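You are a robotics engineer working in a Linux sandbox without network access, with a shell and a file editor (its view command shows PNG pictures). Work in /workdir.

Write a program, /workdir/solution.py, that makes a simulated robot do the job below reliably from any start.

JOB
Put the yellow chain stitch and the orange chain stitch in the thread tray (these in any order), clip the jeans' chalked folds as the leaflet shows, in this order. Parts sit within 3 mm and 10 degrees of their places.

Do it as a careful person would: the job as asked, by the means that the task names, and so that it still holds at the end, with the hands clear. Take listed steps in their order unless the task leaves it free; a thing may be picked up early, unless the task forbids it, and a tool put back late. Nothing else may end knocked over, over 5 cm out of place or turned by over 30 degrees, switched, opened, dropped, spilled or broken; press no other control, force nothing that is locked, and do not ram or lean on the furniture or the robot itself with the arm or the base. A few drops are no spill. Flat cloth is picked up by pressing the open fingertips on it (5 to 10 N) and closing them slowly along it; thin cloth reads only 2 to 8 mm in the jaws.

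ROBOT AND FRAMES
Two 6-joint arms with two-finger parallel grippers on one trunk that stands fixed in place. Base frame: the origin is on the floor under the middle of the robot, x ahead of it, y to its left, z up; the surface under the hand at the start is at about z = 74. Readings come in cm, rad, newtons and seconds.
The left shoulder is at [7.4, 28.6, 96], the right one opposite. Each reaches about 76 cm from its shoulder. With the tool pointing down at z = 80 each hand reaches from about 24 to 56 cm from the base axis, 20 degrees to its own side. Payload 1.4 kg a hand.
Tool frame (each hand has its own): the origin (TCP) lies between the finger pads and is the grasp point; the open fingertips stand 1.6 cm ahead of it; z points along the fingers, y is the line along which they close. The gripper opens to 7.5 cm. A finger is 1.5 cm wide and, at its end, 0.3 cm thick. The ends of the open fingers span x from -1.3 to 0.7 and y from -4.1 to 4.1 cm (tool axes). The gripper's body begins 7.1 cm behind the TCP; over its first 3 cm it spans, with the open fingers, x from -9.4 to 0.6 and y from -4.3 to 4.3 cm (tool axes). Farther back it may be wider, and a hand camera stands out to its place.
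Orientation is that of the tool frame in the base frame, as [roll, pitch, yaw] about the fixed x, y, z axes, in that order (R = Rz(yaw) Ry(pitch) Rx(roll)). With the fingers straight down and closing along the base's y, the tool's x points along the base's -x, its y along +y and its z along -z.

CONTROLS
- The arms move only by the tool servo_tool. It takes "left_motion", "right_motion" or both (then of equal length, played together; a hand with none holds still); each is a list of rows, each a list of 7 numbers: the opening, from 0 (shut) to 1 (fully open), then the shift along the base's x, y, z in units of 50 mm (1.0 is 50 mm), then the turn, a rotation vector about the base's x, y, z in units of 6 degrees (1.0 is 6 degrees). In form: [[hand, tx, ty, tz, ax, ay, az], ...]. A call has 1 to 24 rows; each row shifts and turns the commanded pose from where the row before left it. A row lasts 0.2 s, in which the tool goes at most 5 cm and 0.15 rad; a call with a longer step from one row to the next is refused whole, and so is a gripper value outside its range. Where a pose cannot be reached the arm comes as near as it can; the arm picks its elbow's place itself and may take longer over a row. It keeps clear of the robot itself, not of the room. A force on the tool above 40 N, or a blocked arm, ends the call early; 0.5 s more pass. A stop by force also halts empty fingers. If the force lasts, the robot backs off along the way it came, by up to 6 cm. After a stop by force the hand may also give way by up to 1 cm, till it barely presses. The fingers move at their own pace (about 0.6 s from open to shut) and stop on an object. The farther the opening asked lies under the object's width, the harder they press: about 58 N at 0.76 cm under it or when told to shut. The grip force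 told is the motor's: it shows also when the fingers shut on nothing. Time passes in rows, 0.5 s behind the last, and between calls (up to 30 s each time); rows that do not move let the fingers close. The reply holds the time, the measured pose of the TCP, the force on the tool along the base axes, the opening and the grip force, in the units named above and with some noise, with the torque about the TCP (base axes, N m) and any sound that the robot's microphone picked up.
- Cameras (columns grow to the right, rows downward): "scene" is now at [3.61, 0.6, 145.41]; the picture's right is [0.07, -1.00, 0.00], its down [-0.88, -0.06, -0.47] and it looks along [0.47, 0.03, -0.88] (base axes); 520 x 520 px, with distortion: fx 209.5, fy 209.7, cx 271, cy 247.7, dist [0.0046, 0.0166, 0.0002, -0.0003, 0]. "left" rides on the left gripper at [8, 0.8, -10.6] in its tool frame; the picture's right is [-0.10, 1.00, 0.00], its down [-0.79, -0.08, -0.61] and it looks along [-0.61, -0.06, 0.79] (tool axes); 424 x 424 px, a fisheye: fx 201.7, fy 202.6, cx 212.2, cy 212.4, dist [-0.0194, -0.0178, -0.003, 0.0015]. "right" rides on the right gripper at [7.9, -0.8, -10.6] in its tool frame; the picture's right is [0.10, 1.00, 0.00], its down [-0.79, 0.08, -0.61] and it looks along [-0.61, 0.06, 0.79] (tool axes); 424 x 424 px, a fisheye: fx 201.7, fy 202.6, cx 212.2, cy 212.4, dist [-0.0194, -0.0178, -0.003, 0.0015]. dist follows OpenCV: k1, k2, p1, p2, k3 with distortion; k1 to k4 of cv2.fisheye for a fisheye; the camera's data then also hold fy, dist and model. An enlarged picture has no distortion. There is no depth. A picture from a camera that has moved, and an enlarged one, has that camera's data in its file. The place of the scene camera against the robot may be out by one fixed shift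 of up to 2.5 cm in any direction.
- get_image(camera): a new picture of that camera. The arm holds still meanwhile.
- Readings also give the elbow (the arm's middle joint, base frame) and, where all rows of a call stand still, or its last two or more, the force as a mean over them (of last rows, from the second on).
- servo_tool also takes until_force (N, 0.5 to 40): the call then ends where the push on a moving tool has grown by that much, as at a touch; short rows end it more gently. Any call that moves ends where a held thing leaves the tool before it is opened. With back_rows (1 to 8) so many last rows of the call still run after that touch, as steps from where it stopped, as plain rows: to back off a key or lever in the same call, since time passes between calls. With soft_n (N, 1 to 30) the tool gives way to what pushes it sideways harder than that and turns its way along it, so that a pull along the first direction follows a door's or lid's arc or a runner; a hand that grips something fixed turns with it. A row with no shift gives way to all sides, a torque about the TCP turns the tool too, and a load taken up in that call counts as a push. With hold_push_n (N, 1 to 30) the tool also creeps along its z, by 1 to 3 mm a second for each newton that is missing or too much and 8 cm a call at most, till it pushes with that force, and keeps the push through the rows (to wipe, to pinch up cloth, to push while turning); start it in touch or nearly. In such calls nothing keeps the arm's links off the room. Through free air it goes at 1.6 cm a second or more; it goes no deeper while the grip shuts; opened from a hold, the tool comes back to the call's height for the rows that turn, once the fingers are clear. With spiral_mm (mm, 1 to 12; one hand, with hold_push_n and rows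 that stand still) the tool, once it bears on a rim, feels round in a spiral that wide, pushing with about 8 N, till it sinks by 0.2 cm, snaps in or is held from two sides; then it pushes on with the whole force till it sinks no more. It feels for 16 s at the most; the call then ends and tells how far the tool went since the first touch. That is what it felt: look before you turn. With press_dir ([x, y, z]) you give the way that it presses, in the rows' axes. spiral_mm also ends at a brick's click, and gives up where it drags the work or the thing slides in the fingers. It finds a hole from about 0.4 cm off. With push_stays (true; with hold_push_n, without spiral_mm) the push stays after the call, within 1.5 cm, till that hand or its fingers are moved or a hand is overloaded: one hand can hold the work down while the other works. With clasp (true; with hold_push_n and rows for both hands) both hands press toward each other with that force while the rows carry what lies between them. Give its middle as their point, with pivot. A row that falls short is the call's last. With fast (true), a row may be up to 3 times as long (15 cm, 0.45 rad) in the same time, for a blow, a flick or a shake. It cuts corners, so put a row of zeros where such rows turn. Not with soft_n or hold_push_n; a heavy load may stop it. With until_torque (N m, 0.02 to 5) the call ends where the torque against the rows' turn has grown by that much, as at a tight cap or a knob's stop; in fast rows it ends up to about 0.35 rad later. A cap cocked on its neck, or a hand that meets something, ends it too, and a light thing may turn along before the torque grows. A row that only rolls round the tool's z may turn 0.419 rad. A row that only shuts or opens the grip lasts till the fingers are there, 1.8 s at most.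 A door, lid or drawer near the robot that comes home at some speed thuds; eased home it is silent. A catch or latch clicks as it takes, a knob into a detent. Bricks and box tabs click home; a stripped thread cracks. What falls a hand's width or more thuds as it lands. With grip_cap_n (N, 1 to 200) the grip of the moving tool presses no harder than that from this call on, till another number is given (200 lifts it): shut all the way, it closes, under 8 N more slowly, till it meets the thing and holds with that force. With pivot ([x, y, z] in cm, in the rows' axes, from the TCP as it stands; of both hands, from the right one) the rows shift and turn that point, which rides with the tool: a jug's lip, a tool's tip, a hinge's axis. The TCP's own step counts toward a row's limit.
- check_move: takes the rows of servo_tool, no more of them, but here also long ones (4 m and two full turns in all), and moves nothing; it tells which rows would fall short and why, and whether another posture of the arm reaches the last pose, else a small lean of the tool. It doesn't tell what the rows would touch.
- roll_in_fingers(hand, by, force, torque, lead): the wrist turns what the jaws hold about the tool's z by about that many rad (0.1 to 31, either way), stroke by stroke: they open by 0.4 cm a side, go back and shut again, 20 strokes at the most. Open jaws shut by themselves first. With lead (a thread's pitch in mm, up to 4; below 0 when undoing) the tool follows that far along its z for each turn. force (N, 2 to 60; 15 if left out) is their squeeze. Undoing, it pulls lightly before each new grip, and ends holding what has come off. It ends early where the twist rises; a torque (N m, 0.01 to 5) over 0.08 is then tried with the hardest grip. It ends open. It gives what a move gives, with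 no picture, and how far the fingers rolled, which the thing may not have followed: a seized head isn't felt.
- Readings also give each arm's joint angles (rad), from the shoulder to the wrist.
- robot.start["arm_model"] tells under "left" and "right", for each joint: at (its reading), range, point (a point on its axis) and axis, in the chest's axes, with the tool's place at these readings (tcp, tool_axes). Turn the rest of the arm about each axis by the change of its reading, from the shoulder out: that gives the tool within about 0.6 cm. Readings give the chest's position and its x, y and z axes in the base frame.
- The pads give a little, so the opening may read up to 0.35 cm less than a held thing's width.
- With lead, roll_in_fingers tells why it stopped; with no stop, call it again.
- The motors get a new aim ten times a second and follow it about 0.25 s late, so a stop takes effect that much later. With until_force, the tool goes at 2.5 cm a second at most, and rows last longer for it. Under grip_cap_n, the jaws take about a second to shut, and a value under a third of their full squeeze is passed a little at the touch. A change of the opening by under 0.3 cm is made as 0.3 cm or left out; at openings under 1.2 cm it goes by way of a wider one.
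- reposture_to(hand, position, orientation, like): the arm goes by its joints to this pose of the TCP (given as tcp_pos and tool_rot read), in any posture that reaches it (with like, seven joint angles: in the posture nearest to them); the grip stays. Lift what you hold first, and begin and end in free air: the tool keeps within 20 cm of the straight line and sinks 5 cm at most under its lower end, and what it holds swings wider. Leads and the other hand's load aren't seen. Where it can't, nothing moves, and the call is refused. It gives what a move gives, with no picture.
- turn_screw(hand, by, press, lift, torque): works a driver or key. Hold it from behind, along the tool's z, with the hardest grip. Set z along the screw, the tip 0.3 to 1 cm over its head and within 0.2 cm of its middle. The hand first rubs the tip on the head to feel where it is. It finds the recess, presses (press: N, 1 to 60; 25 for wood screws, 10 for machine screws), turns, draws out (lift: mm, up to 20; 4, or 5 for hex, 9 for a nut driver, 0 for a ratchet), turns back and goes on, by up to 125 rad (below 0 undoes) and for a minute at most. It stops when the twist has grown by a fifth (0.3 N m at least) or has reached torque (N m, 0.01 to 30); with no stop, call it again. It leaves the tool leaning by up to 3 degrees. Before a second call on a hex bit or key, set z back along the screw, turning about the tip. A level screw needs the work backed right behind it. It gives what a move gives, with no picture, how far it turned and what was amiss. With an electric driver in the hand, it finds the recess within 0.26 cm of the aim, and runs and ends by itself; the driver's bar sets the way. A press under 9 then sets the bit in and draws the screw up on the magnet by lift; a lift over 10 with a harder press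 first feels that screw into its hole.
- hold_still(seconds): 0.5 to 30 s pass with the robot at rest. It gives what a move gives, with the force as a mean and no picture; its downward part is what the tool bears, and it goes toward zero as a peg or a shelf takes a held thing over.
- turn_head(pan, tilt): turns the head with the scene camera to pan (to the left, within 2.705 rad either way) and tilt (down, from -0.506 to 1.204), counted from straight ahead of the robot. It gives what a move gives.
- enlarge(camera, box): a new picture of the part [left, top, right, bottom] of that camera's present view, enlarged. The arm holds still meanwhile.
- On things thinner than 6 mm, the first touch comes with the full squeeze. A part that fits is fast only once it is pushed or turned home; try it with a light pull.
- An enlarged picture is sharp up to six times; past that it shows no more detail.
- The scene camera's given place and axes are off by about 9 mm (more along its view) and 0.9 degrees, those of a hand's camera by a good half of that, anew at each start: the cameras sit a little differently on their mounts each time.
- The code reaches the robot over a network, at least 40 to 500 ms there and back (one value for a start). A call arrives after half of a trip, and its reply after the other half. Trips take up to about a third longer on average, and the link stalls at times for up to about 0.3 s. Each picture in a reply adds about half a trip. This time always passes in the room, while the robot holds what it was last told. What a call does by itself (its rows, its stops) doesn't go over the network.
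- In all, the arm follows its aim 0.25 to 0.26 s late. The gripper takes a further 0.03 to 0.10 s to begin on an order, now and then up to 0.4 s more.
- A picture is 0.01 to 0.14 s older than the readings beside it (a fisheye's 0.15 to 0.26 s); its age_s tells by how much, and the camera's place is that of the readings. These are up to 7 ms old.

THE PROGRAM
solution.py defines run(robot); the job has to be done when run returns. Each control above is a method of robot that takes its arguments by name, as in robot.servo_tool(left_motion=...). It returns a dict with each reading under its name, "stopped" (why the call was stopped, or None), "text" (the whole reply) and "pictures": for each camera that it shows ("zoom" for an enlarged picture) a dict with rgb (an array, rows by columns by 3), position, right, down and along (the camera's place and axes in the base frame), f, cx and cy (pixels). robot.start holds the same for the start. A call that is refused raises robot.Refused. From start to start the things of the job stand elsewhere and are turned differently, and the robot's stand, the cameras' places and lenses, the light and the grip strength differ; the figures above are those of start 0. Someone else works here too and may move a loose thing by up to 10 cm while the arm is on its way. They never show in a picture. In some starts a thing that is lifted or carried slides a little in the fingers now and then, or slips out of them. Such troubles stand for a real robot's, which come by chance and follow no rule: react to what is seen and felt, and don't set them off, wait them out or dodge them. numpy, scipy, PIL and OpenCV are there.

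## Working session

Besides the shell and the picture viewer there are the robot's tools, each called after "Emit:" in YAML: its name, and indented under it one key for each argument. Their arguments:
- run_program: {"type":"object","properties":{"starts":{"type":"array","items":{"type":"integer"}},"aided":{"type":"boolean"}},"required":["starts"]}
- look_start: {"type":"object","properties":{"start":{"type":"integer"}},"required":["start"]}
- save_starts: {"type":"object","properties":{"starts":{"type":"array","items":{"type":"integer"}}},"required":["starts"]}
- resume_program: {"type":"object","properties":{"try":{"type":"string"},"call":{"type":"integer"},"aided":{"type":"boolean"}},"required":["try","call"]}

Start 0 reads:
time_s: 0.0
left_tcp_pos: [26.91, 4.91, 97.33]
left_tool_rot: [3.141, 0.004, -3.141]
left_ft_force: [-0.1, -0.8, 0.1]
left_ft_torque: [0.03, 0.05, 0.0]
left_grip_width: 7.5
left_grasp_force: 0.0
left_joint angles: [0.782, 0.321, 0.0, 1.477, 1.34, 1.573, 0.782]
left_elbow: [13.3, 22.71, 121.0]
right_tcp_pos: [34.01, -20.07, 97.27]
right_tool_rot: [3.135, 0.0, 3.14]
right_ft_force: [0.0, 0.9, -0.6]
right_ft_torque: [0.02, 0.0, 0.03]
right_grip_width: 7.5
right_grasp_force: 0.1
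right_joint angles: [0.295, 0.253, 0.0, 1.567, 1.319, 1.566, 0.295]
right_elbow: [14.2, -27.49, 121.6]
chest position: [0.01, 0.01, 95.99]
chest axes: [[1.0, 0.0, 0.0], [0.0, 1.0, 0.0], [0.0, 0.0, 1.0]]
head pan, tilt: [0.072, 1.08]
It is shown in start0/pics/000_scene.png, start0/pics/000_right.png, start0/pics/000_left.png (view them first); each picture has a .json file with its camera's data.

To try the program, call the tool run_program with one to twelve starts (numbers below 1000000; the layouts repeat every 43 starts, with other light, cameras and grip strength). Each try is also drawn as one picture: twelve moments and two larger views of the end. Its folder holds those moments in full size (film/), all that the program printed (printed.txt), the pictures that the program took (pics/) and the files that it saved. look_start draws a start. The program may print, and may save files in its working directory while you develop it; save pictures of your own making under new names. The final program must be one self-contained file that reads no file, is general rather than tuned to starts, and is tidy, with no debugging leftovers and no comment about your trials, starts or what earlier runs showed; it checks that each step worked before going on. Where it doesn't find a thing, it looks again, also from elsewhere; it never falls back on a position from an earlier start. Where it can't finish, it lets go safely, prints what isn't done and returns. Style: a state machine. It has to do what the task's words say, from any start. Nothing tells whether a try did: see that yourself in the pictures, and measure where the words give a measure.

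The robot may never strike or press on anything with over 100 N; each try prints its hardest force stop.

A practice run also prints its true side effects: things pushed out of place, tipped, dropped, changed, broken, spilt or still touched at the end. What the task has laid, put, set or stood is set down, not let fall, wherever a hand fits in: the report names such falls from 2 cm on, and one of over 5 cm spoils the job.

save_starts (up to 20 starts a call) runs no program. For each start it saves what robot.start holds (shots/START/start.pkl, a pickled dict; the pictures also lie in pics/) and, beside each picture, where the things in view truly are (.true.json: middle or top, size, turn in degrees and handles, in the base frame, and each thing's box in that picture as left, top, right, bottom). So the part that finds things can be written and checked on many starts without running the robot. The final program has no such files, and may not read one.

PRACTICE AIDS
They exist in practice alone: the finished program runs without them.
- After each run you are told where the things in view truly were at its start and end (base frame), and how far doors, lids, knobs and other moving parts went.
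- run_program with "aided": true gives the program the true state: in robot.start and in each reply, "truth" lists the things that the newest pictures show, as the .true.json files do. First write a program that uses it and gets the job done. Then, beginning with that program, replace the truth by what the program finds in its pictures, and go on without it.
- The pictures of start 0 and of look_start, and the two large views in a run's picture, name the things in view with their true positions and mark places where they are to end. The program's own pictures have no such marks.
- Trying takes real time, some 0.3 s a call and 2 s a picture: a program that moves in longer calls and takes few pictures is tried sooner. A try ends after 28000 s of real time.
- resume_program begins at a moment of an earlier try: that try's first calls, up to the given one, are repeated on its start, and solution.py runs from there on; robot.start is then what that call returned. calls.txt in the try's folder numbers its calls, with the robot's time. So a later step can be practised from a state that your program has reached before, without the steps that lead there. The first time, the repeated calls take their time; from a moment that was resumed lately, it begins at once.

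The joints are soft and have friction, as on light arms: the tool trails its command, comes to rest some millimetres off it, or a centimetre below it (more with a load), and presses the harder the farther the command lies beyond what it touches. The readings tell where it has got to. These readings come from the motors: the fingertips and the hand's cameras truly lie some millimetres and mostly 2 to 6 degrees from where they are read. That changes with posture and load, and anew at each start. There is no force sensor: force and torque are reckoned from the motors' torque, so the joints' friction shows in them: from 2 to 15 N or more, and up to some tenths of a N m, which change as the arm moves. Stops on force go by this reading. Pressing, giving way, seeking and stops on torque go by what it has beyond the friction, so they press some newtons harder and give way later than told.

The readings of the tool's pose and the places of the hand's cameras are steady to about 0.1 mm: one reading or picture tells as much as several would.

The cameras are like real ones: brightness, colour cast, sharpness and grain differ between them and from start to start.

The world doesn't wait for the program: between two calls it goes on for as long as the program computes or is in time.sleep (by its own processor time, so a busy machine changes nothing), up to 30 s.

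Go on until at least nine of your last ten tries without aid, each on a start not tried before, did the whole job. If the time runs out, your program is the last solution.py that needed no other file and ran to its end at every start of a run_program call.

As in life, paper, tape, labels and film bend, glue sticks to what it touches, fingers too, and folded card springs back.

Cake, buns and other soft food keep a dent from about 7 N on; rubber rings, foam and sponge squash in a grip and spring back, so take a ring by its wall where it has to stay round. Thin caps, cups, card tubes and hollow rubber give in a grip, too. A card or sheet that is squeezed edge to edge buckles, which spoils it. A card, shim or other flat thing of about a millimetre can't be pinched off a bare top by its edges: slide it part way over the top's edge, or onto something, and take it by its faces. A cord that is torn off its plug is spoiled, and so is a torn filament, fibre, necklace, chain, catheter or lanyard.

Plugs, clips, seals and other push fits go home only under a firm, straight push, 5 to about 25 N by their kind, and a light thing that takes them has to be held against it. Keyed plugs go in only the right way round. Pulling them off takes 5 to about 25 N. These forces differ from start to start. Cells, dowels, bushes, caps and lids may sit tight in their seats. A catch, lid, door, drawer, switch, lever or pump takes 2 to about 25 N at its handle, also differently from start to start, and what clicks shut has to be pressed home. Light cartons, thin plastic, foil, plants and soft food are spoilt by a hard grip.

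```bash
cd /workdir; ls -laR . | head -50; for f in start0/pics/*.json; do echo $f; cat $f; echo; done; nproc; free -g; python3 -c "import cv2, scipy, numpy; print(cv2.__version__, scipy.__version__, numpy.__version__)"; pip list 2>/dev/null
```

```text
.:
total 16
drwxr-xr-x  4 agent agent 4096 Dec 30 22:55 .
drwxr-xr-x 22 root  root  4096 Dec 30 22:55 ..
drwxr-xr-x  2 agent agent 4096 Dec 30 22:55 pics
drwxr-xr-x  3 agent agent 4096 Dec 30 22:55 start0

./pics:
total 8
drwxr-xr-x 2 agent agent 4096 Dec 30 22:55 .
drwxr-xr-x 4 agent agent 4096 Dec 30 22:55 ..

./start0:
total 12
drwxr-xr-x 3 agent agent 4096 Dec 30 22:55 .
drwxr-xr-x 4 agent agent 4096 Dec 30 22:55 ..
drwxr-xr-x 2 agent agent 4096 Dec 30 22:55 pics

./start0/pics:
total 884
drwxr-xr-x 2 agent agent   4096 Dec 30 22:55 .
drwxr-xr-x 3 agent agent   4096 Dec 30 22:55 ..
-rw-r--r-- 1 agent agent    271 Jan  1  1970 000_left.json
-rw-r--r-- 1 agent agent 293067 Jan  1  1970 000_left.png
-rw-r--r-- 1 agent agent    273 Jan  1  1970 000_right.json
-rw-r--r-- 1 agent agent 232862 Jan  1  1970 000_right.png
-rw-r--r-- 1 agent agent    269 Jan  1  1970 000_scene.json
-rw-r--r-- 1 agent agent 355780 Jan  1  1970 000_scene.png
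start0/pics/000_left.json
{"position": [18.92, 5.64, 107.85], "right": [0.0993, 0.9951, 0.0013], "down": [0.7843, -0.0791, 0.6152], "along": [0.6123, -0.06, -0.7883], "f": 201.7, "cx": 212.2, "cy": 212.4, "fy": 202.6, "dist": [-0.0194, -0.0178, -0.003, 0.0015], "model": "fisheye", "age_s": 0.233}
start0/pics/000_right.json
{"position": [26.02, -20.88, 108.02], "right": [-0.095, 0.9954, 0.0078], "down": [0.7872, 0.0703, 0.6126], "along": [0.6093, 0.0643, -0.7904], "f": 201.7, "cx": 212.2, "cy": 212.4, "fy": 202.6, "dist": [-0.0194, -0.0178, -0.003, 0.0015], "model": "fisheye", "age_s": 0.251}
start0/pics/000_scene.json
{"position": [3.61, 0.6, 145.41], "right": [0.0721, -0.9974, 0.0], "down": [-0.8795, -0.0636, -0.4717], "along": [0.4704, 0.034, -0.8818], "f": 209.5, "cx": 271.0, "cy": 247.7, "fy": 209.7, "dist": [0.0046, 0.0166, 0.0002, -0.0003, 0], "model": "radial", "age_s": 0.05}
2
               total        used        free      shared  buff/cache   available
Mem:               3           0           3           0           0           3
Swap:              0           0           0
4.12.0 1.16.1 2.3.5
```

View /workdir/start0/pics/000_scene.png

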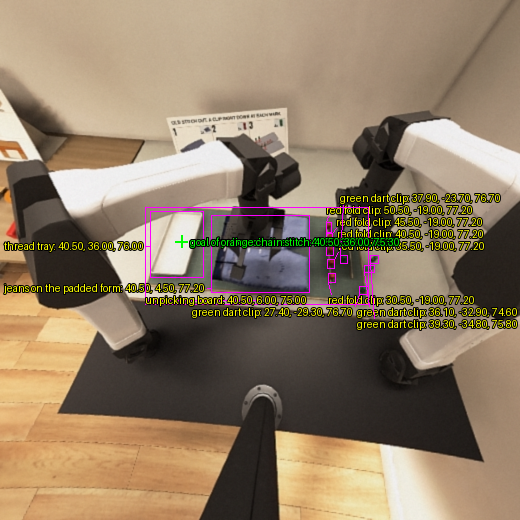

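View /workdir/start0/pics/000_right.png

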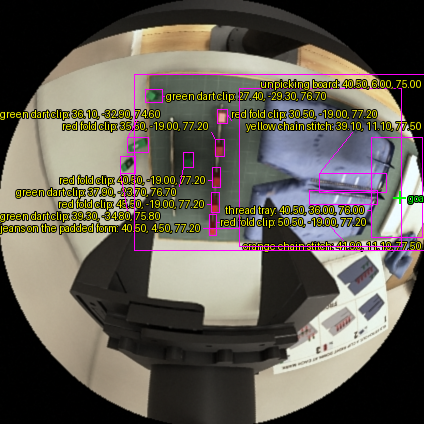

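View /workdir/start0/pics/000_left.png

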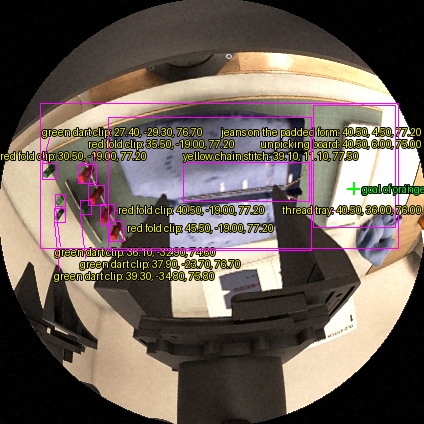

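Emit:
save_starts:
  starts: [0,1,2,3,4,5,6,7,8,9,10,11]

```text
shots/0: start.pkl, pics/000_scene.true.json, pics/000_right.true.json, pics/000_left.true.json
shots/1: start.pkl, pics/000_scene.true.json, pics/000_right.true.json, pics/000_left.true.json
shots/2: start.pkl, pics/000_scene.true.json, pics/000_right.true.json, pics/000_left.true.json
shots/3: start.pkl, pics/000_scene.true.json, pics/000_right.true.json, pics/000_left.true.json
shots/4: start.pkl, pics/000_scene.true.json, pics/000_right.true.json, pics/000_left.true.json
shots/5: start.pkl, pics/000_scene.true.json, pics/000_right.true.json, pics/000_left.true.json
shots/6: start.pkl, pics/000_scene.true.json, pics/000_right.true.json, pics/000_left.true.json
shots/7: start.pkl, pics/000_scene.true.json, pics/000_right.true.json, pics/000_left.true.json
shots/8: start.pkl, pics/000_scene.true.json, pics/000_right.true.json, pics/000_left.true.json
shots/9: start.pkl, pics/000_scene.true.json, pics/000_right.true.json, pics/000_left.true.json
shots/10: start.pkl, pics/000_scene.true.json, pics/000_right.true.json, pics/000_left.true.json
shots/11: start.pkl, pics/000_scene.true.json, pics/000_right.true.json, pics/000_left.true.json
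```

```bash
cd /workdir; ls shots/0 shots/0/pics; cat shots/0/pics/000_scene.true.json; echo; cat shots/0/pics/000_right.true.json; echo; python3 -c "
import pickle
d=pickle.load(open('shots/0/start.pkl','rb'))
for k,v in d.items():
    if k=='pictures':
        for c,p in v.items(): print(c,{a:(b if a!='rgb' else b.shape) for a,b in p.items()})
    else: print(k,v)
"
```

```text
shots/0:
pics
start.pkl

shots/0/pics:
000_left.json
000_left.png
000_left.true.json
000_right.json
000_right.png
000_right.true.json
000_scene.json
000_scene.png
000_scene.true.json
{"time_s": 0.0, "things": [{"name": "yellow chain stitch", "centre": [39.1, 11.1, 77.5], "corners": [[37.2, 22.6, 75.0], [39.4, -1.8, 77.8], [39.4, -1.8, 77.8], [37.2, 22.6, 75.0]], "top_z": 77.9}, {"name": "tray", "top": [40.5, 36.0, 75.3], "size": [25.6, 11.4], "yaw": 0.0}, {"name": "orange chain stitch", "centre": [41.9, 11.1, 77.5], "corners": [[41.6, -1.8, 77.8], [41.6, -1.8, 77.8], [43.8, 22.6, 75.0], [43.8, 22.6, 75.0]], "top_z": 77.9}, {"name": "red fold clip", "centre": [30.5, -19.0, 77.2], "size": [1.5, 1.1, 4.6], "yaw": 0.0, "tilt": 0, "foot_top_z": [74.9, 79.5], "box": [328, 273, 335, 282]}, {"name": "red fold clip", "centre": [35.5, -19.0, 77.2], "size": [1.5, 1.1, 4.6], "yaw": 0.0, "tilt": 0, "foot_top_z": [74.9, 79.5], "box": [327, 259, 334, 268]}, {"name": "red fold clip", "centre": [40.5, -19.0, 77.2], "size": [1.5, 1.1, 4.6], "yaw": 0.0, "tilt": 0, "foot_top_z": [74.9, 79.5], "box": [326, 246, 333, 255]}, {"name": "red fold clip", "centre": [45.5, -19.0, 77.2], "size": [1.5, 1.1, 4.6], "yaw": 0.0, "tilt": 0, "foot_top_z": [74.9, 79.5], "box": [326, 233, 332, 243]}, {"name": "red fold clip", "centre": [50.5, -19.0, 77.2], "size": [1.5, 1.1, 4.6], "yaw": 0.0, "tilt": 0, "foot_top_z": [74.9, 79.5],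 "box": [326, 222, 331, 232]}, {"name": "green dart clip", "centre": [36.1, -32.9, 74.6], "size": [1.3, 1.1, 3.6], "yaw": 22.0, "tilt": 90, "foot_top_z": [74.0, 75.1], "box": [364, 265, 374, 272]}, {"name": "green dart clip", "centre": [27.4, -29.3, 76.7], "size": [1.3, 1.1, 3.6], "yaw": 57.0, "tilt": 0, "foot_top_z": [74.9, 78.5], "box": [359, 286, 368, 294]}, {"name": "green dart clip", "centre": [37.9, -23.7, 76.7], "size": [1.3, 1.1, 3.6], "yaw": -175.0, "tilt": 0, "foot_top_z": [74.9, 78.5], "box": [340, 255, 347, 263]}, {"name": "green dart clip", "centre": [39.3, -34.8, 75.8], "size": [1.3, 1.1, 3.6], "yaw": -157.0, "tilt": 0, "foot_top_z": [74.0, 77.6], "box": [370, 255, 378, 263]}, {"name": "jeans on the padded form", "centre": [40.5, 4.5, 77.2], "size": [33.0, 30.7, 4.7], "yaw": -90.0, "tilt": 0, "foot_top_z": [74.9, 79.6], "box": [211, 215, 309, 292]}, {"name": "unpicking board", "centre": [40.5, 6.0, 75.0], "size": [74.0, 34.0, 2.1], "yaw": -90.0, "tilt": 0, "foot_top_z": [74.0, 76.1], "box": [145, 207, 368, 304]}, {"name": "thread tray", "centre": [40.5, 36.0, 76.0], "size": [26.2, 12.0, 2.2], "yaw": 0.0, "tilt": 0, "foot_top_z": [74.9, 77.1], "box": [150, 211, 203, 277]}]}
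{"time_s": 0.0, "things": [{"name": "yellow chain stitch", "centre": [39.1, 11.1, 77.5], "corners": [[37.2, 22.6, 75.0], [39.4, -1.8, 77.8], [39.4, -1.8, 77.8], [37.2, 22.6, 75.0]], "top_z": 77.9, "box": [319, 173, 386, 192]}, {"name": "tray", "top": [40.5, 36.0, 75.3], "size": [25.6, 11.4], "yaw": 0.0}, {"name": "orange chain stitch", "centre": [41.9, 11.1, 77.5], "corners": [[41.6, -1.8, 77.8], [41.6, -1.8, 77.8], [43.8, 22.6, 75.0], [43.8, 22.6, 75.0]], "top_z": 77.9, "box": [309, 190, 377, 204]}, {"name": "red fold clip", "centre": [30.5, -19.0, 77.2], "size": [1.5, 1.1, 4.6], "yaw": 0.0, "tilt": 0, "foot_top_z": [74.9, 79.5], "box": [217, 109, 227, 123]}, {"name": "red fold clip", "centre": [35.5, -19.0, 77.2], "size": [1.5, 1.1, 4.6], "yaw": 0.0, "tilt": 0, "foot_top_z": [74.9, 79.5], "box": [215, 139, 224, 156]}, {"name": "red fold clip", "centre": [40.5, -19.0, 77.2], "size": [1.5, 1.1, 4.6], "yaw": 0.0, "tilt": 0, "foot_top_z": [74.9, 79.5], "box": [212, 167, 220, 187]}, {"name": "red fold clip", "centre": [45.5, -19.0, 77.2], "size": [1.5, 1.1, 4.6], "yaw": 0.0, "tilt": 0, "foot_top_z": [74.9, 79.5], "box": [211, 192, 219, 212]}, {"name": "red fold clip", "centre": [50.5, -19.0, 77.2], "size": [1.5, 1.1, 4.6], "yaw": 0.0, "tilt": 0, "foot_top_z": [74.9, 79.5], "box": [209, 214, 216, 235]}, {"name": "green dart clip", "centre": [36.1, -32.9, 74.6], "size": [1.3, 1.1, 3.6], "yaw": 22.0, "tilt": 90, "foot_top_z": [74.0, 75.1], "box": [127, 137, 148, 152]}, {"name": "green dart clip", "centre": [27.4, -29.3, 76.7], "size": [1.3, 1.1, 3.6], "yaw": 57.0, "tilt": 0, "foot_top_z": [74.9, 78.5], "box": [145, 89, 162, 102]}, {"name": "green dart clip", "centre": [37.9, -23.7, 76.7], "size": [1.3, 1.1, 3.6], "yaw": -175.0, "tilt": 0, "foot_top_z": [74.9, 78.5], "box": [183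, 152, 193, 167]}, {"name": "green dart clip", "centre": [39.3, -34.8, 75.8], "size": [1.3, 1.1, 3.6], "yaw": -157.0, "tilt": 0, "foot_top_z": [74.0, 77.6], "box": [120, 156, 135, 173]}, {"name": "jeans on the padded form", "centre": [40.5, 4.5, 77.2], "size": [33.0, 30.7, 4.7], "yaw": -90.0, "tilt": 0, "foot_top_z": [74.9, 79.6], "box": [239, 88, 401, 246]}, {"name": "unpicking board", "centre": [40.5, 6.0, 75.0], "size": [74.0, 34.0, 2.1], "yaw": -90.0, "tilt": 0, "foot_top_z": [74.0, 76.1], "box": [134, 74, 427, 250]}, {"name": "thread tray", "centre": [40.5, 36.0, 76.0], "size": [26.2, 12.0, 2.2], "yaw": 0.0, "tilt": 0, "foot_top_z": [74.9, 77.1], "box": [371, 137, 422, 237]}]}
stopped None
text time_s: 0.0
left_tcp_pos: [26.91, 4.91, 97.33]
left_tool_rot: [3.141, 0.004, -3.141]
left_ft_force: [-0.1, -0.8, 0.1]
left_ft_torque: [0.03, 0.05, 0.0]
left_grip_width: 7.5
left_grasp_force: 0.0
left_joint angles: [0.782, 0.321, 0.0, 1.477, 1.34, 1.573, 0.782]
left_elbow: [13.3, 22.71, 121.0]
right_tcp_pos: [34.01, -20.07, 97.27]
right_tool_rot: [3.135, 0.0, 3.14]
right_ft_force: [0.0, 0.9, -0.6]
right_ft_torque: [0.02, 0.0, 0.03]
right_grip_width: 7.5
right_grasp_force: 0.1
right_joint angles: [0.295, 0.253, 0.0, 1.567, 1.319, 1.566, 0.295]
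right_elbow: [14.2, -27.49, 121.6]
chest position: [0.01, 0.01, 95.99]
chest axes: [[1.0, 0.0, 0.0], [0.0, 1.0, 0.0], [0.0, 0.0, 1.0]]
head pan, tilt: [0.072, 1.08]
time_s 0.0
left_tcp_pos [26.91, 4.91, 97.33]
left_tool_rot [3.141, 0.004, -3.141]
left_ft_force [-0.1, -0.8, 0.1]
left_ft_torque [0.03, 0.05, 0.0]
left_grip_width 7.5
left_grasp_force 0.0
left_joint angles [0.782, 0.321, 0.0, 1.477, 1.34, 1.573, 0.782]
left_elbow [13.3, 22.71, 121.0]
right_tcp_pos [34.01, -20.07, 97.27]
right_tool_rot [3.135, 0.0, 3.14]
right_ft_force [0.0, 0.9, -0.6]
right_ft_torque [0.02, 0.0, 0.03]
right_grip_width 7.5
right_grasp_force 0.1
right_joint angles [0.295, 0.253, 0.0, 1.567, 1.319, 1.566, 0.295]
right_elbow [14.2, -27.49, 121.6]
chest position [0.01, 0.01, 95.99]
chest axes [[1.0, 0.0, 0.0], [0.0, 1.0, 0.0], [0.0, 0.0, 1.0]]
head pan, tilt [0.072, 1.08]
scene {'position': array([  3.61,   0.6 , 145.41]), 'right': array([ 0.0721, -0.9974,  0.    ]), 'down': array([-0.8795, -0.0636, -0.4717]), 'along': array([ 0.4704,  0.034 , -0.8818]), 'f': 209.5, 'cx': 271.0, 'cy': 247.7, 'fy': 209.7, 'dist': array([ 0.0046,  0.0166,  0.0002, -0.0003,  0.    ]), 'model': 'radial', 'age_s': 0.05, 'rgb': (520, 520, 3)}
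right {'position': array([ 26.02, -20.88, 108.02]), 'right': array([-0.095 ,  0.9954,  0.0078]), 'down': array([0.7872, 0.0703, 0.6126]), 'along': array([ 0.6093,  0.0643, -0.7904]), 'f': 201.7, 'cx': 212.2, 'cy': 212.4, 'fy': 202.6, 'dist': array([-0.0194, -0.0178, -0.003 ,  0.0015]), 'model': 'fisheye', 'age_s': 0.251, 'rgb': (424, 424, 3)}
left {'position': array([ 18.92,   5.64, 107.85]), 'right': array([0.0993, 0.9951, 0.0013]), 'down': array([ 0.7843, -0.0791,  0.6152]), 'along': array([ 0.6123, -0.06  , -0.7883]), 'f': 201.7, 'cx': 212.2, 'cy': 212.4, 'fy': 202.6, 'dist': array([-0.0194, -0.0178, -0.003 ,  0.0015]), 'model': 'fisheye', 'age_s': 0.233, 'rgb': (424, 424, 3)}
arm_model {'left': {'at': [0.78226, 0.32132, 0.0, 1.47655, 1.34059, 1.57324, 0.78156], 'range': [[-2.58309, 3.01942], [-1.53589, 2.05949], [0.0, 0.0], [0.03491, 3.05433], [-1.53589, 1.53589], [0.03491, 3.10669], [-2.05949, 2.05949]], 'point': [[6.0, 30.0, -4.09], [7.42, 28.59, 0.0], [7.42, 28.59, 0.0], [13.33, 22.71, 25.05], [31.22, 4.93, 25.38], [34.04, 2.13, 17.99], [31.25, 4.92, 14.45]], 'axis': [[0.0, 0.0, -1.0], [0.7049, 0.7093, 0.0], [0.0, 0.0, 0.0], [0.7049, 0.7093, 0.0], [0.7049, 0.7093, 0.0], [0.7093, -0.7049, 0.0031], [-0.0039, 0.0005, 1.0]], 'slides': [False, False, False, False, False, False, False], 'tcp': [26.91, 4.91, 1.33], 'tool_axes': [[-1.0, 0.0008, -0.0039], [0.0008, 1.0, -0.0005], [0.0039, -0.0005, -1.0]]}, 'right': {'at': [0.29444, 0.25342, 0.0, 1.56748, 1.31877, 1.56469, 0.29566], 'range': [[-2.58309, 3.01942], [-1.53589, 2.05949], [0.0, 0.0], [0.03491, 3.05433], [-1.53589, 1.53589], [0.03491, 3.10669], [-2.05949, 2.05949]], 'point': [[6.0, -30.0, -4.09], [7.91, -29.42, 0.0], [7.91, -29.42, 0.0], [14.25, -27.5, 25.56], [38.38, -20.18, 25.31], [42.18, -19.03, 17.91], [38.4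, -20.15, 14.38]], 'axis': [[0.0, 0.0, 1.0], [-0.2902, 0.957, 0.0], [0.0, 0.0, 0.0], [-0.2902, 0.957, 0.0], [-0.2902, 0.957, 0.0], [-0.957, -0.2902, -0.0019], [0.0, 0.0063, -1.0]], 'slides': [False, False, False, False, False, False, False], 'tcp': [34.0, -20.07, 1.28], 'tool_axes': [[-1.0, 0.0013, 0.0], [0.0013, 1.0, 0.0063], [0.0, 0.0063, -1.0]]}}
```

```bash
cd /workdir; python3 -c "
import cv2,numpy as np
ims=[cv2.imread(f'shots/{i}/pics/000_scene.png')[60:380,80:460] for i in range(12)]
im=np.vstack([np.hstack(ims[r*4:r*4+4]) for r in range(3)])
cv2.imwrite('m_scene.png',im)
a=cv2.resize(cv2.imread('shots/0/pics/000_left.png'),None,fx=2.5,fy=2.5,interpolation=cv2.INTER_CUBIC)
cv2.imwrite('m_l.png',a)
a=cv2.resize(cv2.imread('shots/0/pics/000_right.png'),None,fx=2.5,fy=2.5,interpolation=cv2.INTER_CUBIC)
cv2.imwrite('m_r.png',a)
"
```

```text
(no output)
```

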